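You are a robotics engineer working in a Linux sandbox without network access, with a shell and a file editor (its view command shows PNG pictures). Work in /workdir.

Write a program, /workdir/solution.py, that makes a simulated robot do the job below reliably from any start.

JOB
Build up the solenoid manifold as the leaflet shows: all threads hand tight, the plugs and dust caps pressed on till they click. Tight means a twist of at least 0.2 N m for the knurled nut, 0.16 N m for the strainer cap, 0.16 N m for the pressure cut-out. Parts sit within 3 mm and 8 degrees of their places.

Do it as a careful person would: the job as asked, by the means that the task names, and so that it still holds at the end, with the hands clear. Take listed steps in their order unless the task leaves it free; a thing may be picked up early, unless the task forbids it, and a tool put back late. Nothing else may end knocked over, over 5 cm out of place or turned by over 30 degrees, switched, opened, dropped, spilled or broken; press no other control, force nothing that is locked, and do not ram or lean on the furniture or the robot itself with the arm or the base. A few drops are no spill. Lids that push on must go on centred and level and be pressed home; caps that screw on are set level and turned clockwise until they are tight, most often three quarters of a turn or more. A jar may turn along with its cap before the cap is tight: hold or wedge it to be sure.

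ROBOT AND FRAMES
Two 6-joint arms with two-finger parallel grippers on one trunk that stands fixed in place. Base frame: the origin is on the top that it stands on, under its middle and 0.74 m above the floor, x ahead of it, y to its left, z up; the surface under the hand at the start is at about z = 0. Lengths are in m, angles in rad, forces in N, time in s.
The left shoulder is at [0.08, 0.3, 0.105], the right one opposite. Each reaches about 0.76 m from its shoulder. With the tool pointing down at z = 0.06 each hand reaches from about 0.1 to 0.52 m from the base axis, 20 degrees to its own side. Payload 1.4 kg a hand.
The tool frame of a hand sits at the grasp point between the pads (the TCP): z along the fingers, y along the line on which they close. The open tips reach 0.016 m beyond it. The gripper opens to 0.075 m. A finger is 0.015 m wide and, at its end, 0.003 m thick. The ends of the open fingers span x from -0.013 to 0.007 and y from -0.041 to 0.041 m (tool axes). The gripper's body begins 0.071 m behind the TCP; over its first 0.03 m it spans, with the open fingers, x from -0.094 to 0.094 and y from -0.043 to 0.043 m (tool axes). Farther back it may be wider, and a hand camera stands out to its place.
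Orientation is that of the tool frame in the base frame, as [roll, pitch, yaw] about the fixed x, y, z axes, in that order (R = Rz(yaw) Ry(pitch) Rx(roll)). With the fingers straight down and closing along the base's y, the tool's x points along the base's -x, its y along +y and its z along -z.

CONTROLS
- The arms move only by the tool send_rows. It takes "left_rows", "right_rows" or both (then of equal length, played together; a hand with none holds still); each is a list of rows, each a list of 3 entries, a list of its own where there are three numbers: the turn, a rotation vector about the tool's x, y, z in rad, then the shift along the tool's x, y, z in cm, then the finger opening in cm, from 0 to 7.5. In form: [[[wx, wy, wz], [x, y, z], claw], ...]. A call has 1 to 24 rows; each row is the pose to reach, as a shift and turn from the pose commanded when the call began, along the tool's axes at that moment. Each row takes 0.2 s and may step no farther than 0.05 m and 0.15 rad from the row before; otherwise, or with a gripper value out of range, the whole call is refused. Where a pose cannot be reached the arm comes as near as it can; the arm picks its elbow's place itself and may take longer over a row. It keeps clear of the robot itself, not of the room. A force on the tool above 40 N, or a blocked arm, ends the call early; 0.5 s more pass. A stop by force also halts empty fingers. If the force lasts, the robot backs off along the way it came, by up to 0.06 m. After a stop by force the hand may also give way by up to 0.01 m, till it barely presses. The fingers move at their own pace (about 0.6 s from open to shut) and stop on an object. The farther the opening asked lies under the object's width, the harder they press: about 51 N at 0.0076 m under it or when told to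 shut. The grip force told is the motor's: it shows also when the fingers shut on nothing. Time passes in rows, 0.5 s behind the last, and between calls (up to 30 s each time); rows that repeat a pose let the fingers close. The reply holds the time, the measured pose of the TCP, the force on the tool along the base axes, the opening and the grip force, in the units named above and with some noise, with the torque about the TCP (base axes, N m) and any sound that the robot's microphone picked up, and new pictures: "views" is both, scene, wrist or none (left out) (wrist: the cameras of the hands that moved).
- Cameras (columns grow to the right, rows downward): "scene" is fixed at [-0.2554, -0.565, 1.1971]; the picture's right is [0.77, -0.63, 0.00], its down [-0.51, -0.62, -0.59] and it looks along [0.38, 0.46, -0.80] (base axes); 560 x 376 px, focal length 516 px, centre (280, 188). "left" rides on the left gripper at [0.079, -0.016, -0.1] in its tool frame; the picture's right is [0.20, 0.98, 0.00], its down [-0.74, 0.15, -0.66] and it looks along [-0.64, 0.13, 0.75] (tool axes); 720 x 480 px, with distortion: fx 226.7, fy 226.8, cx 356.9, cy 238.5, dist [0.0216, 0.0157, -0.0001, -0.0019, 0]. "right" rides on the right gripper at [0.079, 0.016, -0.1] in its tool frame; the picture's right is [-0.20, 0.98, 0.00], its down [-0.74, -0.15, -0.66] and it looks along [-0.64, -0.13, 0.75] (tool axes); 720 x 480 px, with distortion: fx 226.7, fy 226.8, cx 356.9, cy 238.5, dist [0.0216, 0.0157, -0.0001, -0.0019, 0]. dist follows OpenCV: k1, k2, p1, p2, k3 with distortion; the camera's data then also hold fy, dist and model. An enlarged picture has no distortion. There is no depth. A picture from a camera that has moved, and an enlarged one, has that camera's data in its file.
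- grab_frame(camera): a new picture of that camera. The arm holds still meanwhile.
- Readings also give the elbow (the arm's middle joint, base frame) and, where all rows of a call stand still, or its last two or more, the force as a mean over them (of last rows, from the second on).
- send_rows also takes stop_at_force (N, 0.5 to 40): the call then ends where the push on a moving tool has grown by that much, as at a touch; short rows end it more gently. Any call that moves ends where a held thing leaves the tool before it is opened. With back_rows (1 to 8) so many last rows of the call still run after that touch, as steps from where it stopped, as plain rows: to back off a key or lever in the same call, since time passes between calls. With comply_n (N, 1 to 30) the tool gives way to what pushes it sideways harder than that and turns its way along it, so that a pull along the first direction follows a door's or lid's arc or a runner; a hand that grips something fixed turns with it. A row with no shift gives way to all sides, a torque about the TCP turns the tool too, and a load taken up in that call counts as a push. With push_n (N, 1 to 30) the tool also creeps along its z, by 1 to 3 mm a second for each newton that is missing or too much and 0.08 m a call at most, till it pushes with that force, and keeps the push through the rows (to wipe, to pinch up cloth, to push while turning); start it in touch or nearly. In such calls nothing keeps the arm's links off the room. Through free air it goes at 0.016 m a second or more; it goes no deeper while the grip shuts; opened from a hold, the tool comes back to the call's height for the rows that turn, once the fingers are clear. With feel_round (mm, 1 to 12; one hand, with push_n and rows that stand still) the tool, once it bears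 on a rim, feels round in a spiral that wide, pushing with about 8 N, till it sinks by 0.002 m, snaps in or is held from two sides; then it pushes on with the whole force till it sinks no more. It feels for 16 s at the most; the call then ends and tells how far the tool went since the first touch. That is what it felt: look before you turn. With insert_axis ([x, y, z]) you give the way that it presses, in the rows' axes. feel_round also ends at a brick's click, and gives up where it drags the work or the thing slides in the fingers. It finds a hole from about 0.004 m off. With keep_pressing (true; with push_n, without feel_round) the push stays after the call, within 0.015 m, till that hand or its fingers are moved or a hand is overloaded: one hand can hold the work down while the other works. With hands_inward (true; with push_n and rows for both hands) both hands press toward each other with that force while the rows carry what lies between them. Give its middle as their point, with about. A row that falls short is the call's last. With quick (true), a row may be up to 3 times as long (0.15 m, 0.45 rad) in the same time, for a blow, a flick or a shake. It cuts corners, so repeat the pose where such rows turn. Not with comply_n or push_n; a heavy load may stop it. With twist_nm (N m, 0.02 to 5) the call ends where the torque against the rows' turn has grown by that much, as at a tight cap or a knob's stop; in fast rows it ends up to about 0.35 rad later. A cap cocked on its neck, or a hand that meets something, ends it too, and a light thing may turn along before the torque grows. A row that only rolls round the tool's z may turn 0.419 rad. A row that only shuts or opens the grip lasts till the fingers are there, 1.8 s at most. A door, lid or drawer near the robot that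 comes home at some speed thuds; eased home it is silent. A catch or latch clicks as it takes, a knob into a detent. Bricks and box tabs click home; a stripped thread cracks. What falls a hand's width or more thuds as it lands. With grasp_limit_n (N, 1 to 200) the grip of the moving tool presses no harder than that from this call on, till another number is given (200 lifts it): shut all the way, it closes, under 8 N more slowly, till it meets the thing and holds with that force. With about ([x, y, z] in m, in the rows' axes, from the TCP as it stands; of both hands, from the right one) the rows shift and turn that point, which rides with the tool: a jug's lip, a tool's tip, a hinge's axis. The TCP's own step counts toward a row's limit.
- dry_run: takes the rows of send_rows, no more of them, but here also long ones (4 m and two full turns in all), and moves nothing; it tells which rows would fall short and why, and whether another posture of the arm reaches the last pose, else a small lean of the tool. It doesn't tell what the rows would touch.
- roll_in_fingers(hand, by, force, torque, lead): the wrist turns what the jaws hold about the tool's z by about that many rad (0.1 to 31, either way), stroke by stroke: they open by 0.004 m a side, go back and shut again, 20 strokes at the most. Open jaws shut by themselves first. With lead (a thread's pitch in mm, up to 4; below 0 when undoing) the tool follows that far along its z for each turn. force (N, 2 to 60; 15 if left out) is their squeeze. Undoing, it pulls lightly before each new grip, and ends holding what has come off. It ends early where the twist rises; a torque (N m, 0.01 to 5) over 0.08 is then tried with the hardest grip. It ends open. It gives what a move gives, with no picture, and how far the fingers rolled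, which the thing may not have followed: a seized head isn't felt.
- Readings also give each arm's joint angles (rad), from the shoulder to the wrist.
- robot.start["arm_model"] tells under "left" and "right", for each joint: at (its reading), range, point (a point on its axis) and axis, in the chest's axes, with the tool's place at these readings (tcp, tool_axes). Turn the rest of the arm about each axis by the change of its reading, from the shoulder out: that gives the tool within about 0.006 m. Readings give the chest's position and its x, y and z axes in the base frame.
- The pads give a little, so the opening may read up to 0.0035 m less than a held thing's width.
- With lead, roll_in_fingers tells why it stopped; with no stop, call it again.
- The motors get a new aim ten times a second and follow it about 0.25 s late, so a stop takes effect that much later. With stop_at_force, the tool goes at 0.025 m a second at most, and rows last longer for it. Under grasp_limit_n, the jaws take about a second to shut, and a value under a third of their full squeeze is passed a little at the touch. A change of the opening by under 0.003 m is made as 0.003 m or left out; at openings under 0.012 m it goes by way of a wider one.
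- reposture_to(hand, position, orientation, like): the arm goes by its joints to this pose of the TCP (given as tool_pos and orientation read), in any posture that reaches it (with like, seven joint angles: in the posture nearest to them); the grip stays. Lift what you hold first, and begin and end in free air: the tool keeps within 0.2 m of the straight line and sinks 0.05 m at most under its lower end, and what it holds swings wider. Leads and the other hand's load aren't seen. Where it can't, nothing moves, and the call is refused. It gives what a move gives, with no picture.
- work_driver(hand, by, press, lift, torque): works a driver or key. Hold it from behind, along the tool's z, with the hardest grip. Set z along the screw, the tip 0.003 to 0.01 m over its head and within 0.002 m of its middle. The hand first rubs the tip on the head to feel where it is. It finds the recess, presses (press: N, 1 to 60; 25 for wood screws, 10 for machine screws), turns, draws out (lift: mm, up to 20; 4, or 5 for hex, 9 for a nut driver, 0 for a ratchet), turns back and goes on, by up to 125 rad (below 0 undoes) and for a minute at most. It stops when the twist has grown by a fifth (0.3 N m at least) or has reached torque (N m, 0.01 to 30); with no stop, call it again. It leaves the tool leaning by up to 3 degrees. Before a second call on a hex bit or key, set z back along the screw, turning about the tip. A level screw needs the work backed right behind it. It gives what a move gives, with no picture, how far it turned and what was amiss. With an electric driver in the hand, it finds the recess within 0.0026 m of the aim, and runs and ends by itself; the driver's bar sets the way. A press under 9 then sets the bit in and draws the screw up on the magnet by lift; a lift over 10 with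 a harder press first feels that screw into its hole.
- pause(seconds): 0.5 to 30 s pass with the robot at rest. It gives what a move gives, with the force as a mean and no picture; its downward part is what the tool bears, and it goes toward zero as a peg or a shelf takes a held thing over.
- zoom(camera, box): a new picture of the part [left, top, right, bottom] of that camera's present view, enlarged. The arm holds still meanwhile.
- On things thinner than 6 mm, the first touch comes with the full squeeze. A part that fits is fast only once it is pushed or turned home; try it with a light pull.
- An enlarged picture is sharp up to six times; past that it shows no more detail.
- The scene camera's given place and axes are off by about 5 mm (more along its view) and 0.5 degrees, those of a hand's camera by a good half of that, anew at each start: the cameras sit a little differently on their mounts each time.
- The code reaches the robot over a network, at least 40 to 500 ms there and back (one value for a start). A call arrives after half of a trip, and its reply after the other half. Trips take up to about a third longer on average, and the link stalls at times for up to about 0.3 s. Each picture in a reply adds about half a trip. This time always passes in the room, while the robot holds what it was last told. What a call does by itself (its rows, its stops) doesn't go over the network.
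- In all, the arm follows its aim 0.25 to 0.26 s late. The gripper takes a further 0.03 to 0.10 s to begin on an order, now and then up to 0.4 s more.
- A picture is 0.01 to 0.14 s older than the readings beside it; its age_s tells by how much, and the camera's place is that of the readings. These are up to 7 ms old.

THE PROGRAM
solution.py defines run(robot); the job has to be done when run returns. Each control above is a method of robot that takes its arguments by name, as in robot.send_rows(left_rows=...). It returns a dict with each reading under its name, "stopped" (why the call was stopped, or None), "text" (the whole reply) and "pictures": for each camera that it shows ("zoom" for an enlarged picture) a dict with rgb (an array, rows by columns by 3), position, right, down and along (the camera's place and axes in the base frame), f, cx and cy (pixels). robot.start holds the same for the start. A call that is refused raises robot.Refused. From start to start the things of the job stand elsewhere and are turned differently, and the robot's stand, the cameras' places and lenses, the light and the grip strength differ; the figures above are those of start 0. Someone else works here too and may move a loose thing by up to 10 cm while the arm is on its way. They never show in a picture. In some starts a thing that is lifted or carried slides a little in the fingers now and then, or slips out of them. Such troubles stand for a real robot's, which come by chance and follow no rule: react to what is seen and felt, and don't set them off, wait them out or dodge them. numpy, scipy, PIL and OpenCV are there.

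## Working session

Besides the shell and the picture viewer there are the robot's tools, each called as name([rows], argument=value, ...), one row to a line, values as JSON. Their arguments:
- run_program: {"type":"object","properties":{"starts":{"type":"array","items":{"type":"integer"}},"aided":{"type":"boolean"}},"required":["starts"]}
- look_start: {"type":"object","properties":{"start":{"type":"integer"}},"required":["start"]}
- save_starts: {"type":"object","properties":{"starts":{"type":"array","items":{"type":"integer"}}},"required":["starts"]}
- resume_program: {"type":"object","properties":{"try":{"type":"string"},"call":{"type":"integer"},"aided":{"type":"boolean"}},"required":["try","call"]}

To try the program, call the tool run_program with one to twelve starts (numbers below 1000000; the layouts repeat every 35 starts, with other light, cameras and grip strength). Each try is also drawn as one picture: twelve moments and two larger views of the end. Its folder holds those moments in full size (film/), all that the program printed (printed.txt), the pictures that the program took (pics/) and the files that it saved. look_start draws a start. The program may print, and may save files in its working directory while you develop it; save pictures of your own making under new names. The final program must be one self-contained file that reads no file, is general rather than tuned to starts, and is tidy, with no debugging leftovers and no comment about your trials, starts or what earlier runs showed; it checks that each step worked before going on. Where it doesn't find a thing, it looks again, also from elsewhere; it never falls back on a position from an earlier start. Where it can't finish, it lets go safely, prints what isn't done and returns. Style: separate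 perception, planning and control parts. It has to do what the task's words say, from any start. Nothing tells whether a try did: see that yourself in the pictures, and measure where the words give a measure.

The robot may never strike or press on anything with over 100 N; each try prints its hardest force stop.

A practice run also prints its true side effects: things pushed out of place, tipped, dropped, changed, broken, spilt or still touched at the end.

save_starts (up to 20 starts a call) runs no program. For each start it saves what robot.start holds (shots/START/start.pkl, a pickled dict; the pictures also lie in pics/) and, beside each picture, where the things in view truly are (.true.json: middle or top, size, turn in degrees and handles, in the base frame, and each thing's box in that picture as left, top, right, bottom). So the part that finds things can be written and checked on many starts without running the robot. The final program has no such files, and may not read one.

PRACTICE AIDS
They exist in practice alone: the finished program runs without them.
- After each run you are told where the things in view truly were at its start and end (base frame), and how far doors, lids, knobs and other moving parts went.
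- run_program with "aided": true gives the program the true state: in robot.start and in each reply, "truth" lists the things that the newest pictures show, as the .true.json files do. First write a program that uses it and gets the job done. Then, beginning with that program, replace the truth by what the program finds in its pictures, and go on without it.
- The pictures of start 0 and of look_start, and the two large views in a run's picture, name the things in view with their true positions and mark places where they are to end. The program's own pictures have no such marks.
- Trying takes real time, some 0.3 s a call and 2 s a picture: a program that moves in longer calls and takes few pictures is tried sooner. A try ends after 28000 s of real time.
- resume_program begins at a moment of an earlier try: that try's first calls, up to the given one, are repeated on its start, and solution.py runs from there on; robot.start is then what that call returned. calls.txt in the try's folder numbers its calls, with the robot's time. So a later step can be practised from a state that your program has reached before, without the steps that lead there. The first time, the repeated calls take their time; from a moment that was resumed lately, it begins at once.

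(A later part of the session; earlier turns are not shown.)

```bash
cd /workdir && cat src/a_geometry.py src/b_models.py
```

```text
# =====================================================================================================================
# Geometry: poses are 4 x 4 matrices, lengths are in metres unless a name or a docstring says otherwise
# =====================================================================================================================

MM = 1e-3
DEG = np.pi / 180
X, Y, Z = np.eye(3)
RANDOM = np.random.default_rng(0)


def rot(vector):
    return cv2.Rodrigues(np.asarray(vector, float))[0]


def rotvec(matrix):
    return Rotation.from_matrix(matrix[:3, :3]).as_rotvec()


def pose(position=(0, 0, 0), turn=(0, 0, 0)):
    """A pose from a position and a rotation, which is a vector or a matrix."""
    result = np.eye(4)
    result[:3, :3] = turn if np.ndim(turn) == 2 else rot(turn)
    result[:3, 3] = position
    return result


def inv(frame):
    return pose(-frame[:3, :3].T @ frame[:3, 3], frame[:3, :3].T)


def apply(frame, points):
    return np.asarray(points, float) @ frame[:3, :3].T + frame[:3, 3]


def nudged(frame, step):
    """The frame shifted by step[:3] and turned about its own origin by step[3:], both in the outer axes."""
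    return pose(frame[:3, 3] + step[:3], rot(step[3:]) @ frame[:3, :3])


def shifted(frame, shift):
    return pose(frame[:3, 3] + shift, frame[:3, :3])


def difference(to, start):
    """The step with which nudged() takes one frame to the other."""
    return np.r_[to[:3, 3] - start[:3, 3], rotvec(to[:3, :3] @ start[:3, :3].T)]


def separation(one, other):
    """How far apart two frames are: the distance and the angle."""
    return np.linalg.norm(difference(one, other).reshape(2, 3), axis=1)


def unit(vectors):
    return vectors / (np.linalg.norm(vectors, axis=-1, keepdims=True) + 1e-12)


def heading(vector):
    return np.arctan2(vector[1], vector[0])


def turn_between(a, b):
    """The shortest rotation vector that takes direction a to direction b."""
    axis = np.cross(a, b)
    return unit(axis) * np.arctan2(np.linalg.norm(axis), np.dot(a, b))


class Solid:
    """A convex body lofted through rings of corners, with one colour class."""

    def __init__(self, rings, colour, sharp=True):
        rings = np.asarray(rings, float)
        count, sides = rings.shape[:2]
        self.colour, self.sharp, self.rings = colour, sharp, rings
        self.corners = rings.reshape(-1, 3)
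        self.middle = (self.corners.min(0) + self.corners.max(0)) / 2
        self.half = np.ptp(self.corners, axis=0) / 2
        self.radius = np.linalg.norm(self.corners - self.middle, axis=1).max()
        ahead = np.roll(rings, -1, axis=1)
        walls = np.cross(ahead[1:] - rings[:-1], rings[1:] - ahead[:-1]).reshape(-1, 3)
        caps = [np.cross(ring, np.roll(ring, -1, axis=0)).sum(0) for ring in (rings[0], rings[-1])]
        spots = np.r_[(rings[:-1] + rings[1:] + ahead[:-1] + ahead[1:]).reshape(-1, 3) / 4, rings[[0, -1]].mean(1)]
        normals = unit(np.r_[walls, caps])
        self.normals = normals * np.sign(((spots - self.corners.mean(0)) * normals).sum(1))[:, None]
        self.offsets = (self.normals * spots).sum(1)
        index = np.arange(count * sides).reshape(count, sides)
        foot, top = np.full((1, sides), len(walls)), np.full((1, sides), len(walls) + 1)
        self.edges = np.r_[np.c_[index.ravel(), np.roll(index, -1, 1).ravel()],
                           np.c_[index[:-1].ravel(), index[1:].ravel()]]
        self.faces = np.r_[np.c_[np.r_[foot, index[:-1]].ravel(), np.r_[index[:-1], top].ravel()],
                           np.c_[index[:-1].ravel(), np.roll(index[:-1], 1, 1).ravel()]]
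        self.creases = (self.normals[self.faces[:, 0]] * self.normals[self.faces[:, 1]]).sum(1) < np.cos(28 * DEG)

    def moved(self, frame):
        return Solid(apply(frame, self.rings), self.colour, self.sharp)

    def outline(self, eye):
        """The edges that can show from a viewpoint: creases with a face toward it, and the silhouette."""
        facing = (self.normals @ eye > self.offsets)[self.faces]
        return np.flatnonzero((facing[:, 0] != facing[:, 1]) | (self.creases & facing.any(1)))

    def hit(self, eye, rays):
        """Which unit rays from the eye meet the body, how far off, and on which face."""
        toward = self.middle - eye
        along = rays @ toward
        near = np.flatnonzero((along > 0) & (toward @ toward - along ** 2 < self.radius ** 2))
        rate = rays[near] @ self.normals.T
        reach = (self.offsets - 1e-5 - self.normals @ eye) / np.where(np.abs(rate) < 1e-9, 1e-9, rate)
        entries = np.where(rate < 0, reach, -np.inf)
        entry = entries.max(1, initial=-np.inf)
        met = (entry > 0) & (entry < np.where(rate > 0, reach, np.inf).min(1, initial=np.inf))
        return near[met], entry[met], entries[met].argmax(1)

    def distance(self, points):
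        """A close lower bound of the points' distance from the body; below zero inside it."""
        return (points @ self.normals.T - self.offsets).max(1)


def placed(rings, at, axis):
    """Rings given in millimetres about the z axis, turned onto another axis and put at a place."""
    return (np.asarray(rings, float) @ rot(turn_between(Z, axis)).T + at) * MM


def lathe(profile, colour, at=(0, 0, 0), axis=Z, sides=32, phase=0.0, sharp=True):
    """A turned or, with few sides, a faceted body from (radius, height) pairs in millimetres."""
    angles = phase + 2 * np.pi * np.arange(sides) / sides
    grow = 1 / np.cos(np.pi / sides) if sides <= 8 else 2 / (1 + np.cos(np.pi / sides))
    return Solid(placed([np.c_[r * grow * np.cos(angles), r * grow * np.sin(angles), np.full(sides, z)]
                         for r, z in profile], at, axis), colour, sharp)


def rod(radius, low, high, colour, **place):
    return lathe([(radius, low), (radius, high)], colour, **place)


def block(xs, ys, zs, colour, bevel=0.0, at=(0, 0, 0), sharp=True):
    """A box between limits in millimetres, with its edges bevelled if asked."""
    def ring(z, inset, cut):
        (x0, x1), (y0, y1) = (xs[0] + inset, xs[1] - inset), (ys[0] + inset, ys[1] - inset)
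        if not bevel:
            return [(x0, y0, z), (x1, y0, z), (x1, y1, z), (x0, y1, z)]
        return [(x0 + cut, y0, z), (x1 - cut, y0, z), (x1, y0 + cut, z), (x1, y1 - cut, z),
                (x1 - cut, y1, z), (x0 + cut, y1, z), (x0, y1 - cut, z), (x0, y0 + cut, z)]

    levels = [(zs[0], 0, 0), (zs[1], 0, 0)]
    if bevel:
        levels = [(zs[0], bevel, 0.01), (zs[0] + bevel, 0, bevel), (zs[1] - bevel, 0, bevel), (zs[1], bevel, 0.01)]
    return Solid(placed([ring(*level) for level in levels], at, Z), colour, sharp)


def tube(inner, outer, low, high, colour, sides=20):
    """A hollow cylinder as a list of convex staves."""
    staves = []
    for k in range(sides):
        a, b = (np.array([np.cos(t), np.sin(t)]) * 2 / (1 + np.cos(np.pi / sides))
                for t in 2 * np.pi * np.array([k - 0.01, k + 1.01]) / sides)
        staves.append(Solid(np.array([[(*p, z) for p in (inner * a, outer * a, outer * b, inner * b)]
                                      for z in (low, high)]) * MM, colour))
    return staves


class Shape:
    """Solids that belong together; the size of a soft shape is known only roughly."""

    def __init__(self, solids, soft=False):
        self.solids, self.soft = solids, soft
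        self.corners = np.concatenate([solid.corners for solid in solids])
        self.middle = (self.corners.min(0) + self.corners.max(0)) / 2
        self.half = np.ptp(self.corners, axis=0) / 2
        self.radius = np.linalg.norm(self.corners - self.middle, axis=1).max()


def box_distance(thing, points):
    """The points' distance from the bounding box of a solid or a shape."""
    beyond = np.abs(points - thing.middle) - thing.half
    outside = np.maximum(beyond, 0)
    return np.sqrt(np.einsum("ij,ij->i", outside, outside)) + np.minimum(beyond.max(1), 0)


class Body:
    """A shape at a pose."""

    def __init__(self, shape, frame):
        self.shape, self.frame = shape, frame

    @property
    def middle(self):
        return apply(self.frame, self.shape.middle)


def clearances(bodies, centres, radii, most):
    """How far each sphere is from the nearest of the bodies, up to a most."""
    result = np.full(len(centres), float(most))
    low, high = (centres - radii[:, None]).min(0, initial=9), (centres + radii[:, None]).max(0, initial=-9)
    for body in bodies:
        if np.linalg.norm(body.middle - np.clip(body.middle, low, high)) > body.shape.radius + most:
            continue
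        local = apply(inv(body.frame), centres)
        near = np.flatnonzero(box_distance(body.shape, local) - radii < result)
        local, sizes = local[near], radii[near]
        for solid in body.shape.solids if len(near) else ():
            rough = box_distance(solid, local) - sizes
            close = np.flatnonzero(rough < result[near])
            exact = np.maximum(rough[close], solid.distance(local[close]) - sizes[close])
            result[near[close]] = np.minimum(result[near[close]], exact)
    return result


def carrying(offset):
    """Takes a step of a frame to the step of a point that rides with it at an offset."""
    return np.block([[np.eye(3), np.cross(offset, np.eye(3))], [np.zeros((3, 3)), np.eye(3)]])


def turning(frame):
    """Takes a step from a frame's axes to the outer ones."""
    return np.kron(np.eye(2), frame[:3, :3])


def spread_of(shifts, turns, frame=np.eye(4), about=np.zeros(3)):
    """The covariance of a pose from deviations along a frame's axes; it turns about a point off its origin."""
    carry = carrying(-about) @ turning(frame)
    return carry @ np.diag(np.r_[np.broadcast_to(shifts, 3), np.broadcast_to(turns, 3)] ** 2) @ carry.T
# =====================================================================================================================
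# Models: the parts, the fixtures and the robot, with sizes in millimetres
# =====================================================================================================================

WOOD, DARK, SLATE, LIGHT, STEEL, BRASS, COPPER, RED, GREEN, BLUE, ANY = range(11)

# Share, mean and spread of (log red/green, log blue/green, log brightness), relative to the bench's wood.
COLOUR_MODES = {
    WOOD: [(0.9, (0, 0, -0.05), (0.04, 0.06, 0.22)), (0.1, (-0.02, 0.03, -0.5), (0.04, 0.07, 0.25))],
    DARK: [(0.8, (-0.15, 0.27, -1.2), (0.06, 0.08, 0.45)), (0.2, (-0.05, 0.12, -1.7), (0.1, 0.12, 0.4))],
    SLATE: [(1, (-0.14, 0.27, -0.75), (0.06, 0.08, 0.35))],
    LIGHT: [(0.6, (-0.17, 0.26, 0.2), (0.05, 0.07, 0.25)), (0.4, (-0.14, 0.23, -0.5), (0.06, 0.08, 0.35))],
    STEEL: [(0.7, (0, 0.04, -0.55), (0.07, 0.12, 0.35)), (0.3, (-0.16, 0.27, 0), (0.05, 0.07, 0.4))],
    BRASS: [(0.9, (0.1, -0.65, -0.7), (0.12, 0.22, 0.55)), (0.1, (-0.21, -0.15, 0.35), (0.05, 0.22, 0.2))],
    COPPER: [(1, (0.38, -0.18, -0.5), (0.2, 0.17, 0.45))],
    RED: [(1, (1.1, 0.2, -0.85), (0.24, 0.13, 0.45))],
    GREEN: [(1, (-0.9, -0.28, -1.0), (0.3, 0.18, 0.5))],
    BLUE: [(1, (-0.62, 0.85, -0.65), (0.18, 0.16, 0.5))],
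}

TOOL_DOWN = np.diag([-1.0, 1.0, -1.0])
TIP = 16 * MM
WIDEST = 75 * MM

# A grip closes through a point at a height on the part's axis (or aside from it), with the finger tips a depth beyond
# that point, which lies a lead ahead of their middle. Its turns (degrees) take the part's y axis to the closing line.
ALONG_X, ALONG_Y, ALONG_Z = (90 * Z, 270 * Z), (0 * Z, 180 * Z), (90 * X, 270 * X)
Grip = collections.namedtuple("Grip", "width height depth turns cost aside lead", defaults=[ALONG_Y[:1], 0, 0, 0])
Grasp = collections.namedtuple("Grasp", "frame width cost")


class Kind:
    """A kind of part, standing on its origin: its looks, hull, sides to rest on, grasps and carrying squeeze (N)."""

    def __init__(self, name, solids, hull, ups, grips, squeeze, turned=True):
        self.name, self.shape, self.hull, self.squeeze = name, Shape(solids), Shape(hull), squeeze
        self.turned, self.height = turned, self.hull.corners[:, 2].max()
        bulk = max(solids, key=lambda solid: solid.half.prod())
        self.colour, self.bulk_middle = bulk.colour, bulk.middle
        self.rests, self.lowest_up = [self.resting(up) for up in ups], min(up[2] for up in ups)
        slants = np.arange(15 * DEG, np.arccos(self.lowest_up), 30 * DEG)
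        self.leanings = [self.resting(rot(yaw * Z) @ rot(slant * Y) @ Z) for slant in slants
                         for yaw in np.arange(0, 6, 9 if turned else 0.52 / np.sin(slant))]
        self.grasps = [Grasp(pose(np.array([0, grip.aside, grip.height]) * MM, turn * DEG)
                             @ pose(turn=rot(pitch * DEG * Y) @ TOOL_DOWN)
                             @ pose((-grip.lead * MM, 0, grip.depth * MM - TIP)), grip.width * MM, grip.cost)
                       for grip in grips for turn in grip.turns for pitch in np.arange(-180, 180, 7.5)]
        # The turns about its axis that leave the part as it is.
        self.spins = np.array([pose(turn=spin * DEG * Z) for spin in range(0, 360, 15 if turned else 360)])

    def resting(self, up):
        """The pose in which the part, with one of its directions up, touches the bench over the origin."""
        turn = rot(np.pi * X if up[2] < -0.99 else turn_between(up, Z))
        return pose(-(self.hull.corners @ turn[2]).min() * Z - (turn @ self.hull.middle) * (1, 1, 0), turn)


def coil_solids(colour):
    walls = [((-13.3, -11), (-10.3, 10.3)), ((11, 13.3), (-10.3, 10.3)), ((-13.3, 13.3), (8.1, 10.3)),
             ((-13.3, 13.3), (-10.3, -8.1))]
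    return [block((-19, 19), (-19, 19), (0, 40), colour), rod(12.6, 39, 40.05, LIGHT), rod(7.1, 39, 40.1, ANY),
            block((-14.3, 14.3), (-19.05, 0), (26.3, 36.8), LIGHT),
            block((-13.4, 13.4), (-51.7, -19), (0.3, 11.7), colour),
            *[block(xs, ys, (11.7, 20.8), DARK, at=(0, -39, 0)) for xs, ys in walls]]


def coil_kind(name, colour):
    hull = [block((-19, 19), (-19, 19), (0, 40), ANY), block((-13.4, 13.4), (-52, -19), (0.4, 20.8), ANY)]
    grips = [Grip(38, 19, 7, ALONG_X), Grip(38, 31, 6, ALONG_Y, 0.3), Grip(38, 31, 5, ALONG_X, 0.6),
             Grip(40, 20, 9, ALONG_Z, 0.6)]
    return Kind(name, coil_solids(colour), hull, [Z, X, -X, -Y, -Z], grips, 30, turned=False)


def dust_cap_kind(name, colour):
    return Kind(name, [lathe([(10.8, 0), (10.8, 13.9), (9.9, 16)], colour), rod(7.7, -0.05, 1, ANY)],
                [rod(10.8, 0, 16, ANY, sides=12)], [Z, X, -Z],
                [Grip(21.6, 9, 5), *[Grip(21.6, height, 2.5, cost=1, lead=2.5) for height in (5, 11)]], 35)


RING = Kind("seal ring", tube(7.6, 12, 0, 7.6, DARK), [rod(11.6, 0, 8, ANY, sides=12)], [Z, X],
            [Grip(23, 4, 2.5), Grip(23, 3.5, 0.3, cost=0.4, lead=3.5)], 1.5)
NUT = Kind("knurled nut", [lathe([(14, 4), (14, 14.9), (12.75, 16)], BRASS), rod(9, 0, 4, BRASS),
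                           rod(6.1, 15, 16.05, ANY), rod(6.7, -0.05, 1, ANY)],
           [rod(9, 0, 4, ANY, sides=12), rod(13.6, 4, 16, ANY, sides=12)], [Z, X, -Z],
           [Grip(27, 10.5, 3.5), Grip(27, 8.5, 3, cost=1)], 25)
STRAINER_CAP = Kind("strainer cap", [lathe([(17.75, 0), (17.75, 24.7), (15.9, 27)], BRASS), rod(14.2, -0.05, 1, ANY)],
                    [rod(17.75, 0, 27, ANY, sides=12)], [Z, X, -Z], [Grip(35.5, 17, 7), Grip(35.5, 9, 6, cost=1)], 30)
STRAINER = Kind("mesh strainer", [rod(9.85, 0, 41.9, STEEL), rod(10, 41.9, 48, STEEL), rod(10, 48, 48.02, LIGHT),
                                  rod(7.6, 47, 48.05, DARK)],
                [rod(10, 0, 48, ANY, sides=12)], [Z, X, -Z], [Grip(20, 39, 6), Grip(20, 30, 5, cost=0.3)], 10)
CUT_OUT = Kind("pressure cut-out",
               [rod(8.6, 0, 10.3, BRASS, sharp=False), lathe([(10.8, 10.3), (13.2, 11.9), (13.2, 18.6)], STEEL),
                rod(13.5, 18.6, 22.5, RED), lathe([(14, 22.5), (14, 43.5), (12.2, 45)], LIGHT), rod(7.7, 45, 46, DARK),
                rod(6.3, -0.05, 1, ANY)],
               [rod(9, 0, 10.3, ANY, sides=12), rod(13.2, 10.3, 46, ANY, sides=12)], [X, Z, -Z],
               [Grip(26.5, 32, 6), Grip(26.5, 26, 4, cost=1), Grip(46, 23, 5, ALONG_Z, 1)], 25)
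PLUG = Kind("coil plug",
            [block((-9.6, 9.6), (-6.8, 6.8), (0, 9.2), DARK),
             block((-12.5, 12.5), (-12.5, 12.5), (9.2, 36), LIGHT, 2.5), rod(2.7, 36, 36.7, ANY),
             lathe([(7.3, 12.5), (7.3, 18.05), (6.25, 19.1)], LIGHT, at=(0, 0, 22.9), axis=-Y, sides=6),
             lathe([(6.7, 19.1), (6.7, 24.85), (5.8, 25.9)], DARK, at=(0, 0, 22.9), axis=-Y),
             rod(2.8, 24.9, 25.95, ANY, at=(0, 0, 22.9), axis=-Y)],
            [block((-9.3, 9.3), (-6.85, 6.85), (0, 9.3), ANY), block((-12.5, 12.5), (-12.5, 12.5), (9.3, 36), ANY),
             rod(7.4, 12.5, 25.9, ANY, at=(0, 0, 22.9), axis=-Y, sides=8)], [X, -X, Z, -Y, -Z],
            [Grip(25, 25, 6, ALONG_X), Grip(38.4, 22.9, 6, ALONG_Y, 0.3, -6.7), Grip(36, 18, 4, ALONG_Z, 0.3),
             Grip(25, 18, 5, ALONG_X, 1)], 30, turned=False)
RED_CAP, BLUE_CAP = dust_cap_kind("red dust cap", RED), dust_cap_kind("blue dust cap", BLUE)
BLUE_COIL, GREEN_COIL = coil_kind("blue coil", BLUE), coil_kind("green coil", GREEN)
RED_COIL = coil_kind("red coil", RED)


@functools.lru_cache(64)
def squeezed_ring(gap):
    """A seal ring between fingers at an opening in millimetres."""
    scales = 1 - np.clip(1 - gap / 24.4, 0, 0.15) * np.array([0.35, 0.7, 0.35, 0])
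    return Shape([solid.moved(np.diag(scales)) for solid in RING.shape.solids], soft=True)


POSTS = (-72, 0, 72)
HOUSING, NIPPLE, STUB = -148, 148, 61.9


def manifold_solids():
    """The manifold about the bench under its middle post; x runs from the housing to the nipple, y to the back."""
    solids = [block((-184, 184), (-29.1, 84.1), (0, 8), SLATE),
              rod(7, HOUSING, NIPPLE, COPPER, at=(0, 0, 28.6), axis=X),
              block((-45.3, 45.3), (-24.9, -12.3), (8, 8.1), LIGHT)]
    for x in POSTS:
        at, branch = (x, 0, 0), (x, 0, 28.6)
        solids += [block((-17, 17), (-16, 16), (15.5, 40), BRASS, 3, at=at),
                   rod(13.7, 40, 48.1, BRASS, at=at, sides=6, phase=np.pi / 6), rod(7, 48.1, 94.3, STEEL, at=at),
                   lathe([(5.8, 94.3), (5.8, 103), (5.2, 105.4)], STEEL, at=at),
                   block((-13.25, 13.25), (19.8, 22.7), (35.4, 71.2), STEEL, at=at),
                   rod(5.75, 0, 65.75, COPPER, at=branch, axis=Y), rod(6.7, 65.75, 77.2, BRASS, at=branch, axis=Y)]
    housing, nipple = (HOUSING, 0, 0), (NIPPLE, 0, 0)
    solids += [rod(14.55, 8, 72.7, BRASS, at=housing), rod(12.8, 72.7, 85.7, BRASS, at=housing),
               rod(10.7, 84.7, 85.75, ANY, at=housing), rod(11.2, 17.3, 44, BRASS, at=nipple, sides=6),
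               rod(4, 44, 56.7, COPPER, at=nipple), rod(7.1, 56.7, 62.7, BRASS, at=nipple, sides=6),
               lathe([(5.4, 62.7), (5.4, 71.3), (3.6, 73.7)], BRASS, at=nipple)]
    for x, side, colour in ((HOUSING, -1, RED), (NIPPLE, 1, BLUE)):
        solids += [rod(7.4, 0, STUB - 8, COPPER, at=(x, 0, 28.6), axis=Y),
                   rod(7.4, 36.6, 65.1, COPPER, at=(x, STUB, 0)), rod(6.5, 64.1, 65.15, ANY, at=(x, STUB, 0)),
                   rod(7.4, -8, 8, COPPER, at=(x, STUB - 5, 33.6), axis=unit(Y + Z), sharp=False),
                   block((x - 14.2, x + 14.2), (47.1, 77), (8, 8.1), colour),
                   block((-7.4, 7.4), (-14.2, 14.2), (8, 34.5), COPPER, at=(110 * side, 0, 0)),
                   *[rod(4.7, 8, 13, STEEL, at=(110 * side, y, 0), sides=6) for y in (-17.1, 70.4)]]
    return solids


MANIFOLD = Shape(manifold_solids())

# A part's place on the manifold (on a coil, if it has a base), how it goes on, the heights of its foot where it meets
# its seat, to which it is lowered without force and where it ends, and the turn (rad) that takes a thread home.
Step = collections.namedtuple("Step", "kind place method mouth rest seat turn base", defaults=[0, None])
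COIL_STEPS = [Step(kind, (x, 0), "slide", 105.5, 56, 56) for kind, x in zip((BLUE_COIL, GREEN_COIL, RED_COIL), POSTS)]
STEPS = [Step(STRAINER, (HOUSING, 0), "slide", 86, 58, 52),
         Step(RED_CAP, (HOUSING, STUB), "press", 65.5, 57, 56), Step(BLUE_CAP, (NIPPLE, STUB), "press", 65.5, 57, 56),
         Step(STRAINER_CAP, (HOUSING, 0), "screw", 86, 83, 78.3, 16),
         Step(CUT_OUT, (NIPPLE, 0), "screw", 74, 71, 65, 22),
         *[Step(RING, (x, 0), "slide", 105.5, 68, 48.1) for x in POSTS], *COIL_STEPS,
         *[Step(NUT, (x, 0), "screw", 105.5, 102, 96, 39) for x in POSTS],
         *[Step(PLUG, (0, -39), "press", 77, 75, 69, base=coil) for coil in COIL_STEPS]]

# What stands at a fixed place beside the manifold: the plug holder, the cans, the rail, and the floor round the bench.
HOLDER = Shape([block((-95, 95), (-22, 22), (0, 13), WOOD, at=(319, -26, 0)),
                *[block((-14.5, 14.5), (-13, 13), (13, 21), WOOD, at=(319 + x, -26, 0)) for x in (-64, 0, 64)]])
BACKGROUND = Shape([rod(50, 0, 260, ANY, at=(-505, 323, 0), sides=8), rod(50, 0, 260, ANY, at=(-610, 332, 0), sides=8),
                    block((-1500, 1500), (385, 1500), (0, 60), ANY), block((-1500, 1500), (440, 1500), (0, 300), ANY)])
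FLOOR = Shape([block((-2500, -680), (-1500, 400), (-1, 0), ANY), block((680, 2500), (-1500, 400), (-1, 0), ANY),
               block((-700, 700), (-1500, -395), (-1, 0), ANY)])


def leaflet_shape(half_width, ahead, foot):
    """The leaning board about the middle of its lower edge, and the foot behind it."""
    board = [block((-half_width, half_width), (-ahead, 2), (0, 299 + ahead), LIGHT),
             block((-200, 200), (-0.1, 0), (10, 287), ANY, sharp=False)]
    return Shape([*[solid.moved(pose(4 * MM * Z, -30.5 * DEG * X)) for solid in board],
                  block((-half_width, half_width), (20, 190), (0, foot), ANY, sharp=False)])


LEAFLET, LEAFLET_HULL, LEAFLET_ROOM = leaflet_shape(211, 0, 2), leaflet_shape(217, 4, 25), leaflet_shape(320, 30, 25)
LEAFLET_PLACE = pose((0.02, 0.172, 0))

# Where the manifold and the leaflet may stand before the robot, as long as they have not been found.
STRAIGHT_AHEAD = pose(0.36 * X, -90 * DEG * Z)
UNEXPLORED = Shape([block((200, 900), (-600, 600), (0, 106), ANY), block((520, 900), (-600, 600), (0, 300), ANY)])


def capsule(start, end, radius):
    """A solid round a line between two points."""
    start, line = np.array(start, float), np.subtract(end, start)
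    length = np.linalg.norm(line)
    return lathe([(0.6 * radius, -radius), (radius, -0.4 * radius), (radius, length + 0.4 * radius),
                  (0.6 * radius, length + radius)], ANY, at=start, axis=line / length, sides=10)


def beads(start, end, radius):
    """Spheres (x, y, z, radius in metres) along a line between two points."""
    count = 2 + int(np.linalg.norm(np.subtract(end, start)) / max(1.1 * radius, 5))
    return np.c_[np.linspace(start, end, count), np.full(count, radius)] * MM


MAST = Shape([rod(57, 0, 45, ANY, sides=12), capsule((0, 0, 40), (0, 0, 65), 41),
              capsule((-2, 0, 77), (-158, 0, 535), 24), capsule((-158, 0, 535), (-157, 0, 675), 30),
              capsule((-122, -38, 665), (-122, 38, 665), 38)])
PEDESTAL = Shape([rod(47, 0, 130, ANY, sides=12)])
FOOT_PLATE = Shape([block((-42, 42), (-104, 104), (0, 2), ANY)])

# The zone round each foot from which, as from the mast, the robot itself holds back these spheres on a hand.
GUARDED = Shape([block((-96, 36), (-110, 110), (0, 60), ANY), rod(60, 0, 160, ANY, sides=12)])
GUARDED_BEADS = np.concatenate([beads((83, 0, -108), (85, 0, -114), 20),
                                *[beads((x, 50 * side, -60), (-5, 28 * side, 0), 18)
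                                  for x in (-70, -5) for side in (-1, 1)]])

# Capsules on each moving link, in the upright posture and about the turntable's axis.
LIMBS = {1: [((20, 0, 105), (20, 0, 369), 40), ((20, -12, 369), (20, 12, 369), 46)],
         2: [((20, 0, 369), (-40, 0, 420), 46), ((-43, -14, 403), (-43, 14, 403), 45),
             ((-40, 0, 420), (-40, 0, 614), 38)],
         3: [((-40, -12, 614), (-40, 12, 614), 38), ((-60, 0, 630), (-95, 0, 688), 36)],
         4: [((-40, 0, 680), (-40, 0, 740), 33)]}
LIMB_SHAPES = {link: Shape([capsule(*limb) for limb in limbs]) for link, limbs in LIMBS.items()}
LIMB_BEADS = {link: np.concatenate([beads(*limb) for limb in limbs]) for link, limbs in LIMBS.items()}
LIMB_BEADS[1] = LIMB_BEADS[1][LIMB_BEADS[1][:, 2] > 0.2]

# A finger in the tool's frame, level by level: z, its back's x, and its inner and outer y beyond half the opening.
FINGER = [(15.8, -4.4, 0, 2.7), (2.6, -15.9, 0, 5.3), (-10.3, -26.9, 0.7, 7.2), (-35.6, -51, 2.4, 17.9),
          (-52.4, -75, 4.1, 25.7)]
FINGER_FRONT = 6.3
PALM = Shape([block((-100, 8), (-66, 66), (-90, -50), ANY)])
HAND = Shape([*PALM.solids, capsule((-44, 0, -100), (-44, 0, -130), 32), block((0, 97), (-30, 30), (-126, -95), ANY)])


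@functools.lru_cache(64)
def finger_shape(gap):
    """Both fingers at an opening in millimetres."""
    solids = []
    for side in (-1, 1):
        rings = np.array([[(x, side * (gap / 2 + y), z) for x, y in
                           ((FINGER_FRONT, inner), (FINGER_FRONT, outer), (back, outer), (back, inner))]
                          for z, back, inner, outer in FINGER]) * MM
        solids += [Solid(rings[k:k + 2], DARK) for k in range(len(rings) - 1)]
    return Shape(solids)


@functools.lru_cache(64)
def hand_beads(gap, camera_y):
    """Spheres that fill the gripper and its camera in the tool's frame, at an opening in millimetres."""
    levels = np.array(FINGER[::-1])
    spheres = []
    for z in (14.4, 10.5, 6, 1, -5, -12, -20, -29, -39, -50):
        back, inner, outer = (np.interp(z, levels[:, 0], levels[:, k]) for k in (1, 2, 3))
        radius, back = (outer - inner) / 2, back - 2.5
        for y in (gap / 2 + inner + radius) * np.array([-1, 1]):
            spheres.append(beads((FINGER_FRONT + 1 - radius, y, z), (back + radius, y, z), radius))
    spheres += [beads((-85, y, -76), (-8, y, -76), 16) for y in (-28, 0, 28)]
    spheres += [beads((-92, -36, z), (-92, 36, z), 8) for z in (-62, -100)]
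    spheres += [beads((-44, 0, -95), (-44, 0, -125), 31), beads((-10, camera_y, -100), (70, camera_y, -112), 9),
                beads((83, camera_y, -108), (85, camera_y, -114), 18)]
    spheres = np.concatenate(spheres)
    spheres[:, 3] += 0.012 * np.linalg.norm(spheres[:, :3] - TIP * Z, axis=1) * (spheres[:, 2] < 0)
    return spheres
```

```bash
cd /workdir && cat src/h_planning.py
```

```text
# =====================================================================================================================
# Planning: free paths, places to look from, and the grasps and stopovers that bring a part to its seat
# =====================================================================================================================

FOLDED = np.array([0, -0.1, 1.6, 1.3, np.pi / 2, 0])
PARKED = FOLDED + [-1.0, 0, 0, 0, 0, 0]
SWEEP = np.array([0.45, 0.45, 0.4, 0.28, 0.22, 0.14])  # The most that any part of the hand moves per radian of a joint.
HOVER = 45 * MM


def swept(turns):
    """About how far (m) the hand moves when the joints turn by these angles."""
    return np.linalg.norm(turns * SWEEP, axis=-1)


def guard_distances(world, tools):
    """How far, at each of the tool poses, the hand stays outside the zones that the robot guards round its body."""
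    centres = GUARDED_BEADS[:, :3] @ tools[:, :3, :3].transpose(0, 2, 1) + tools[:, None, :3, 3]
    zones = [Body(MAST, np.eye(4)), *[Body(GUARDED, model.foot) for model in world.models.values()]]
    apart = clearances(zones, centres.reshape(-1, 3), np.tile(GUARDED_BEADS[:, 3], len(tools)), 0.04)
    return apart.reshape(len(tools), -1).min(1)


class Space:
    """The room in which one arm moves, with its hand at an opening and perhaps a part in it."""

    UNKNOWN_PARTS = 30 * MM  # Paths keep this much farther from the bench, where parts may lie unseen.

    def __init__(self, world, side, gap, without=None, parked=False, extra=()):
        self.world, self.model = world, world.models[side]
        self.obstacles = [*world.obstacles(side, without, parked), *extra]
        self.gap, self.load, self.margin = gap, np.zeros((0, 4)), 0.02 + min(0.03, 2 * world.tool_doubt(side))
        if held := world.held(side):
            corners = apply(world.belief.values[held], held.kind.hull.corners)
            self.load = np.c_[corners, np.full(len(corners), 1 * MM)]

    def distances(self, joints, gap, loaded, most):
        """For rows of joint readings, how near the arm comes to the bench and how near to anything else."""
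        links, tools = self.model.links(joints)
        hand = np.r_[hand_beads(round(gap / MM), self.model.camera_y), self.load[:len(self.load) * loaded]]
        groups = [(tools, hand), *[(links[:, link], spheres) for link, spheres in LIMB_BEADS.items()]]
        centres = np.concatenate([spheres[:, :3] @ frames[:, :3, :3].transpose(0, 2, 1) + frames[:, None, :3, 3]
                                  for frames, spheres in groups], axis=1)
        radii = np.concatenate([spheres[:, 3] for _, spheres in groups])
        apart = clearances(self.obstacles, centres.reshape(-1, 3), np.tile(radii, len(joints)), most)
        apart = apart.reshape(len(joints), -1).min(1)
        # The robot keeps its hand, as wide as when open, off its own shoulder and upper arm.
        hand = hand_beads(round(WIDEST / MM), self.model.camera_y)
        for link, (start, end, radius) in ((0, ((0, 0, 0), (0, 0, 100), 48)), (1, LIMBS[1][0])):
            frames = np.linalg.inv(links[:, link]) @ tools
            local = (hand[:, :3] @ frames[:, :3, :3].transpose(0, 2, 1) + frames[:, None, :3, 3]) / MM
            own = (np.linalg.norm(local - np.clip(local, start, end), axis=2) - radius) * MM - hand[:, 3]
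            apart = np.minimum(apart, own.min(1))
        return (centres[..., 2] - radii).min(1), apart

    def clearance(self, joints):
        """The room that rows of postures leave for travelling."""
        above, apart = self.distances(joints, self.gap, True, self.margin + 0.02)
        guarded = guard_distances(self.world, self.model.chain.forward(joints)) + self.margin - 15 * MM
        return np.min([above - self.UNKNOWN_PARTS, apart, guarded], axis=0)

    @staticmethod
    def along(path, pace):
        """Postures along a path of joint waypoints, at most a pace (m) apart, and how far along each lies."""
        lengths = np.r_[0, np.cumsum(swept(np.diff(path, axis=0)))]
        marks = np.linspace(0, lengths[-1], 2 + int(lengths[-1] / pace))
        return np.array([np.interp(marks, lengths, column) for column in np.transpose(path)]).T, marks

    def passable(self, path, ends, rooms, growth):
        """Whether a path keeps a clearance that grows, from the room at its two ends, with the distance from them."""
        for pace in (0.06, 0.008):
            joints = self.along(path, pace)[0]
            needed = (rooms + growth * swept(joints[:, None] - ends)).min(1) - 2 * MM
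            if (self.clearance(joints) < np.minimum(needed, self.margin)).any():
                return False
        return True

    def exits(self, joints):
        """Ways out of a posture into the open: straight up, toward the folded posture, or both."""
        tool = self.model.links(joints[None])[1][0]
        lifted, room = self.model.inverse(np.array([shifted(tool, height * Z) for height in (0.025, 0.05, 0.08)]))
        for way in ([joints, *lifted[:count]] for count in range(4) if (room[:count] > 0.01).all()):
            folded = np.r_[way[-1][0], FOLDED[1:5], way[-1][5]]
            yield way
            yield from ([*way, way[-1] + share * (folded - way[-1])] for share in (0.25, 0.5, 1))

    def route(self, start, goal):
        """A free path of joint waypoints, or None."""
        ends = np.array([start, goal])
        passable = functools.partial(self.passable, ends=ends, rooms=self.clearance(ends))
        paths = [np.array([*out, *back[::-1]]) for out in self.exits(start) for back in list(self.exits(goal))]
        for path in sorted(paths, key=lambda path: swept(np.diff(path, axis=0)).sum() + 0.01 * len(path))[:150]:
            if passable(path, growth=0.12):
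                return path
        for growth in (0.08, 0.02):
            if path := self.explore(start, goal, functools.partial(passable, growth=growth)):
                return path
        return None

    def explore(self, start, goal, passable):
        """Grows a tree of free steps from either end until the two meet, and cuts the corners of that path."""
        trees, (low, high) = ([[start]], [[goal]]), (self.model.chain.limits + [0.03, -0.03]).T

        def nearest(tree, posture):
            return tree[swept(np.array([way[-1] for way in tree]) - posture).argmin()]

        for turn in range(700):
            tree, other = trees[turn % 2], trees[1 - turn % 2]
            centre = tree[RANDOM.integers(len(tree))][-1]
            stride = RANDOM.random() * (FOLDED - centre) + RANDOM.normal(size=6) * 0.1 / SWEEP
            aim = centre + RANDOM.random() ** 2 * stride
            way = nearest(tree, aim)
            ahead = np.clip(way[-1] + (aim - way[-1]) * min(1, 0.08 / swept(aim - way[-1])), low, high)
            if passable([way[-1], ahead]):
                tree.append([*way, ahead])
                if passable([ahead, nearest(other, ahead)[-1]]):
                    rest, path = (tree[-1] + nearest(other, ahead)[::-1])[::-1 if turn % 2 else 1][1:], [start]
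                    while rest:
                        far = next(k for k in range(len(rest))[::-1] if not k or passable([path[-1], rest[k]]))
                        rest, path = rest[far + 1:], [*path, rest[far]]
                    return path
        return None


def looking_poses(point, distances, pitches=(-30, -15, 0, 15, 30, 45)):
    """Tool poses that have a point a little beyond the finger tips, where the hand's camera sees it."""
    return np.array([pose(point, rot(yaw * DEG * Z) @ rot(pitch * DEG * Y) @ TOOL_DOWN) @ pose(-distance * Z)
                     for yaw in range(0, 360, 15) for pitch in pitches for distance in distances])


def viewpoints(world, side, point, distances, near, without=None):
    """Postures from which a hand's camera has a free and steep view of a point, the nearest to a posture first."""
    space, model = Space(world, side, WIDEST, parked=True), world.models[side]
    tools = looking_poses(point, distances)
    joints, room = model.inverse(tools)
    eyes = (tools @ model.mount)[:, :3, 3]
    steepness = unit(eyes - point)[:, 2]
    costs = swept(joints - near) + 0.3 * np.maximum(0.8 - steepness, 0)
    bodies = [*world.bodies(without), *world.arm_bodies(other_side(side), PARKED)]
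    marks = point + 0.012 * np.array([0 * Z, X, Y, -X, -Y])
    partly_hidden = []
    for k in np.argsort(costs):
        if room[k] > 0.04 and steepness[k] > 0.55 and space.clearance(joints[[k]])[0] > space.margin - 0.01:
            shown = cast(bodies, eyes[k], unit(marks - eyes[k]))[0] > np.linalg.norm(marks - eyes[k], axis=1) - 0.012
            if shown.all():
                yield joints[k]
            elif shown[0]:
                partly_hidden.append((costs[k] - shown.sum(), k))
    yield from (joints[k] for _, k in sorted(partly_hidden))


# A pose at which a part is taken or left, how far it is lifted there, and the step whose seat it is, if any.
Station = collections.namedtuple("Station", "frame lift cost step")


class Hold(collections.namedtuple("Hold", "side station grasp spin opening stroke cost")):
    """A way to hold a part at a station; the stroke is the angle by which the hand can turn it clockwise from there."""

    @property
    def tool(self):
        return self.station.frame @ self.spin @ self.grasp.frame


def seat_station(world, step):
    return Station(world.seat(step, step.rest), max(step.mouth - step.rest + 10, 22) * MM, 0, step)


class Router:
    """Finds the cheapest chain of pick-ups and set-downs, by either arm, that ends with a part at a station."""

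    MOVE = 2.5  # The cost of moving the part once.
    CONTENT = 0.5  # How much worse than hoped a hold may be before others are looked into.
    NOTCH, LONGEST_STROKE = 7.5 * DEG, 2.75

    def __init__(self, world, part, failed=(), extra=()):
        self.world, self.part, self.kind, self.failed = world, part, part.kind, failed
        self.spaces = [Space(world, side, WIDEST, part, True, extra) for side in SIDES]
        self.here, grasps = Station(world.frame(part), HOVER, 0, None), list(part.kind.grasps)
        if part.parent in SIDES:
            grasps.append(part.grasp._replace(frame=inv(world.belief.values[part]), cost=0))
            grasps += [part.grasp._replace(cost=1)] if world.sits_as(part, part.grasp) else []
        self.begin(grasps)

    def begin(self, grasps):
        self.grasps, self.frames = grasps, np.array([grasp.frame for grasp in grasps])
        self.stations, self.costs, self.holds = [], np.zeros((0, 2, len(grasps))), {}
        self.add([self.here])

    def hopeful_costs(self, station, arm, grasps):
        """By grasps and spins: the tool poses at a station, and their costs if nothing is in the way."""
        tools = station.frame @ self.kind.spins @ self.frames[grasps, None]
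        costs, model = np.full(tools.shape[:2], np.inf), self.spaces[arm].model
        level = (np.abs(tools[..., 2, 1]) < 0.42) & (tools[..., 2, 2] < -0.45)
        hand = hand_beads(40, model.camera_y)
        level[level] = (tools[level][:, 2, :3] @ hand[:, :3].T - hand[:, 3]).min(1) + tools[level][:, 2, 3] > 0.5 * MM
        if level.any():
            tilt = np.arccos(-tools[level][:, 2, 2].clip(-1, 1))
            joints, room = model.inverse(tools[level])
            room = np.minimum(room, model.inverse(pose(station.lift * Z) @ tools[level])[1])
            way = swept(joints - self.world.joints[model.side])
            cramped, slanted = (0.045, 12 * DEG) if station.step else (0.02, 60 * DEG)
            costs[level] = (np.where(room > 0.015, cramped / np.abs(room), np.inf) + 0.1 * np.abs(joints[:, 5])
                            + 8 * np.maximum(-0.35 - joints[:, 1], 0) + 30 * tools[level][:, 2, 1] ** 2
                            + 1.5 * np.maximum(joints[:, 0] - 1.2, 0) + (tilt / slanted) ** 2
                            + 3 * (1 - guard_distances(self.world, tools[level]) / 0.04) ** 2
                            + np.minimum(way, 0.3) * (3 if station is self.here else 0.5))
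        return tools, costs + np.array([self.grasps[k].cost for k in grasps])[:, None]

    def add(self, stations):
        every = np.arange(len(self.grasps))
        self.stations += stations
        costs = [[self.hopeful_costs(station, arm, every)[1].min(1) for arm in range(2)] for station in stations]
        self.costs = np.r_[self.costs, np.reshape(costs, (-1, 2, len(every)))]

    def failed_twice(self, side, tool):
        tools = [hold.tool for hold in self.failed if hold.side == side]
        return sum((separation(tool, other) < (0.012, 12 * DEG)).all() for other in tools) > 1

    def check(self, index, arm, grasp):
        """The best hold with a grasp at a station, now with regard to what is in the way."""
        station, space, width = self.stations[index], self.spaces[arm], self.grasps[grasp].width
        tools, costs = (values[0] for values in self.hopeful_costs(station, arm, [grasp]))
        best = Hold(SIDES[arm], station, self.grasps[grasp], None, WIDEST, 0, np.inf)
        if station.step and station.step.method == "screw":
            return self.for_turning(best, space, costs.min())
        in_hand = self.part.parent in SIDES and grasp >= len(self.kind.grasps)
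        for spin in np.argsort(costs):
            if costs[spin] >= best.cost:
                break
            tool = tools[spin]
            if self.failed_twice(best.side, tool):
                continue
            heights = np.linspace(0, station.lift, 5)
            joints = space.model.inverse(np.array([shifted(tool, height * Z) for height in heights]))[0]
            shut = space.distances(joints[:1], width - 3 * MM, False, 0.012)[1][0] if station.step else np.inf
            for play in (4 * MM,) if station.step else (9 * MM, 5 * MM, 3 * MM):
                opening = min(width + 2 * play, WIDEST)
                above, apart = (values.min() for values in space.distances(joints, opening, False, 0.012))
                fingers = hand_beads(round(opening / MM), space.model.camera_y)
                own = clearances([Body(self.kind.hull, inv(tool) @ station.frame)], fingers[:, :3], fingers[:, 3], 0.01)
                if above < 0.5 * MM or (own.min() < 0 and not in_hand) or shut < 0.3 * MM:
                    break
                cost = costs[spin] + 3 * (1 - min(apart, play + 2 * MM, 10 * MM) / (10 * MM)) ** 2 + 0.6 * MM / above
                if apart > 0.5 * MM and cost < best.cost:
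                    best = best._replace(spin=self.kind.spins[spin], opening=opening, cost=cost)
                if apart > play:
                    break
        return best

    def for_turning(self, hold, space, cost):
        """The hold from which the hand can make the longest clockwise stroke."""
        station, opening = hold.station, hold.grasp.width + 8 * MM
        spins = np.array([pose(turn=-angle * Z) for angle in np.arange(0, 2 * np.pi - 0.01, self.NOTCH)])
        tools, free = station.frame @ spins @ hold.grasp.frame, np.full(len(spins), np.isfinite(cost))
        for height in ((station.step.seat - station.step.rest) * MM, station.lift):
            joints, room = space.model.inverse(pose(height * Z) @ tools)
            free &= (room > 0.025) & (np.abs(joints[:, 5]) < 1.9)
            if free.any():
                free[free] = space.distances(joints[free], opening, False, 0.012)[1] > 3.5 * MM
        strokes = np.array([0 if self.failed_twice(hold.side, tool) else (np.roll(free, -k).argmin() - 1) * self.NOTCH
                            for k, tool in enumerate(tools)]).clip(0, self.LONGEST_STROKE)
        best = (strokes - 0.05 * np.abs(joints[:, 5])).argmax()
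        if strokes[best] < 0.35:
            return hold
        return hold._replace(spin=spins[best], opening=opening, stroke=strokes[best],
                             cost=cost + 0.5 + 1.2 / strokes[best] ** 2)

    def best_hold(self, index):
        """The best hold at one station with any grasp, or None."""
        best = None
        for arm, grasp in sorted(np.ndindex(self.costs.shape[1:]), key=lambda link: self.costs[index][link]):
            if self.costs[index, arm, grasp] >= (best.cost if best else np.inf):
                break
            hold = self.check(index, arm, grasp)
            best = hold if hold.cost < (best.cost if best else np.inf) else best
        return best

    def breed(self, arm, width):
        """Shallow or off-centre grasps of a width, each square and askew, bred for the room that the askew one has."""
        space, tip = Space(self.world, SIDES[arm], WIDEST, parked=True), pose(TIP * Z)
        most = np.array([4 * MM, 0, min(6 * MM, self.kind.height / 4), 12 * DEG, 5 * DEG, 15 * DEG])
        wide = [k for k, grasp in enumerate(self.grasps) if grasp.width == width]
        tools, costs = self.hopeful_costs(self.here, arm, wide)
        tools, lifts = tools[np.isfinite(costs)], np.array([pose(height * Z) for height in np.linspace(0, HOVER, 5)])
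        shares = np.zeros((len(tools), 6))
        for scatter in (0.6, 0.3, 0.3, 0.2, 0.1) if len(tools) else ():
            parents = RANDOM.integers(len(tools), size=int(1000 * scatter))
            tools, shares = tools[parents], np.clip(RANDOM.normal(shares[parents], scatter), -1, (1, 1, 0, 1, 1, 1))
            tried = tools @ np.array([nudged(tip, share * most) for share in shares]) @ inv(tip)
            joints, room = space.model.inverse(np.concatenate(lifts[:, None] @ tried))
            room = np.min([*space.distances(joints, width + 6 * MM, False, 0.012), 0.1 * (room - 0.015)], axis=0)
            best = np.argsort(0.3 * MM * (shares ** 2).sum(1) - room.reshape(len(lifts), -1).min(0))[:20]
            tools, shares = tools[best], shares[best]
        return [[Grasp(frame @ nudged(tip, share * most * free) @ inv(tip), width, 0.3 * share @ share)
                 for free in ((1, 0, 1, 0, 1, 0), 1)] for frame, share in zip(inv(self.here.frame) @ tools, shares)]

    def pick_up(self):
        """The best hold where the part lies, or None; if need be, one that is shallow, off centre or askew."""
        self.begin(self.kind.grasps)
        if hold := self.best_hold(0):
            return hold
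        widths = sorted({grasp.width for grasp in self.grasps})
        if pairs := [pair for arm in range(2) for width in widths for pair in self.breed(arm, width)]:
            self.begin([askew for _, askew in pairs])
            if hold := self.best_hold(0):
                grasp = next(square for square, askew in pairs if askew is hold.grasp)
                return hold._replace(grasp=grasp, spin=hold.spin @ hold.grasp.frame @ inv(grasp.frame))
        return None

    def cheapest(self, goals):
        """The cheapest chain by the present costs, as (station, arm, grasp) for each pick-up and set-down."""
        arrive = np.full(len(self.stations), np.inf)
        carry = np.full(self.costs.shape[1:], np.inf)
        extra = np.array([station.cost for station in self.stations])
        if self.part.parent in SIDES:
            carry[SIDES.index(self.part.parent), len(self.kind.grasps):] = 0
        else:
            arrive[0] = 0
        layers, best = [], (np.inf, [])
        for _ in range(5):
            taken = None
            if np.isfinite(arrive).any():
                totals = arrive[:, None, None] + self.costs + self.MOVE
                carry, taken = totals.min(0), totals.argmin(0)
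            totals = (carry + self.costs).reshape(len(arrive), -1)
            arrive = totals.min(1) + extra
            layers.append((taken, totals.argmin(1)))
            station = goals[arrive[goals].argmin()]
            if arrive[station] < best[0]:
                best = (arrive[station], [])
                for taken, brought in layers[::-1]:
                    hold = divmod(brought[station], len(self.grasps))
                    best[1].insert(0, (station, *hold))
                    if taken is not None:
                        station = taken[hold]
                        best[1].insert(0, (station, *hold))
            arrive[[0, *goals]] = np.inf
            if np.isinf(arrive).all():
                break
        return best

    def solve(self, goals):
        """Checks only what lies on the cheapest chain, until that chain holds."""
        while True:
            cost, chain = self.cheapest(goals)
            unchecked = [link for link in chain if link not in self.holds]
            if not unchecked:
                return cost, [self.holds[link] for link in chain]
            for link in unchecked:
                self.holds[link] = self.check(*link)
                self.costs[link] = max(self.holds[link].cost - self.CONTENT, self.costs[link] - 0.2)
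                if np.isinf(self.costs[link]):
                    break

    def stopovers(self, toward, upright=0.0):
        """Stations on the free bench on the way to a place, with a bonus for those where the part stands upright."""
        world, here = self.world, self.here.frame[:3, 3]
        spots = GRID[::7, ::7].reshape(-1, 3)
        reach = np.min([np.linalg.norm(spots[:, :2] - model.chain.base, axis=1) for model in world.models.values()], 0)
        spots = spots[(reach > 0.16) & (reach < 0.42) & (spots[:, 0] > 0.07) & (np.abs(spots[:, 1]) < 0.55)]
        free = clearances(self.spaces[0].obstacles, spots, np.zeros(len(spots)), 0.12) - self.kind.hull.radius
        costs = (0.012 / np.maximum(free, 1e-4) + np.linalg.norm(spots - here, axis=1)
                 + np.linalg.norm(spots - toward, axis=1))
        chosen = []
        for k in np.argsort(costs):
            apart = 0.045 if abs(spots[k, 1]) < 0.08 else 0.08
            if free[k] > 0.015 and all(np.linalg.norm(spots[k] - spots[other]) > apart for other in chosen):
                chosen.append(k)
        chosen = sorted(chosen, key=lambda k: costs[k] - 0.5 * (abs(spots[k, 1]) < 0.08))[:14]
        return [Station(frame, HOVER, costs[k] + upright * (frame[2, 2] < 0.9), None) for k in chosen
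                for frame in resting_frames(self.kind, spots[k] * (1, 1, 0), self.kind.rests, 30)]

    def put_away(self):
        """The holds that bring the part to a free place; one that sits too deep in the hand is let go just over it."""
        places = self.stopovers(self.here.frame[:3, 3], 2 * self.MOVE)
        for drop in (0, 4 * MM, 10 * MM, 20 * MM) if self.part.parent in SIDES else (0,):
            self.add([place._replace(frame=shifted(place.frame, drop * Z)) for place in places])
            if holds := self.solve(list(range(1, len(self.stations))))[1]:
                return holds
        return []

    def plan(self, step=None):
        """The holds that bring the part to a step's seat, or to any free place on the bench; empty if none do."""
        if self.part.parent == "bench" and not self.best_hold(0):
            return list(filter(None, [self.pick_up()]))
        if step is None:
            return self.put_away()
        self.add([seat_station(self.world, step)])
        if self.part.step is step and self.here.frame[2, 2] > np.cos(20 * DEG):
            return list(filter(None, [self.best_hold(1)]))
        cost, holds = self.solve([1])
        if cost < 2 * self.MOVE + 2 - self.MOVE * (self.part.parent in SIDES):
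            return holds
        places = self.stopovers(self.stations[1].frame[:3, 3])
        if self.kind is RING:  # A slanted hand that lays a ring flat has to let go just over the bench.
            places += [place._replace(frame=shifted(place.frame, 4 * MM * Z), cost=place.cost + 1.5)
                       for place in places if place.frame[2, 2] > 0.9]
        self.add(places)
        return self.solve([1])[1]
```

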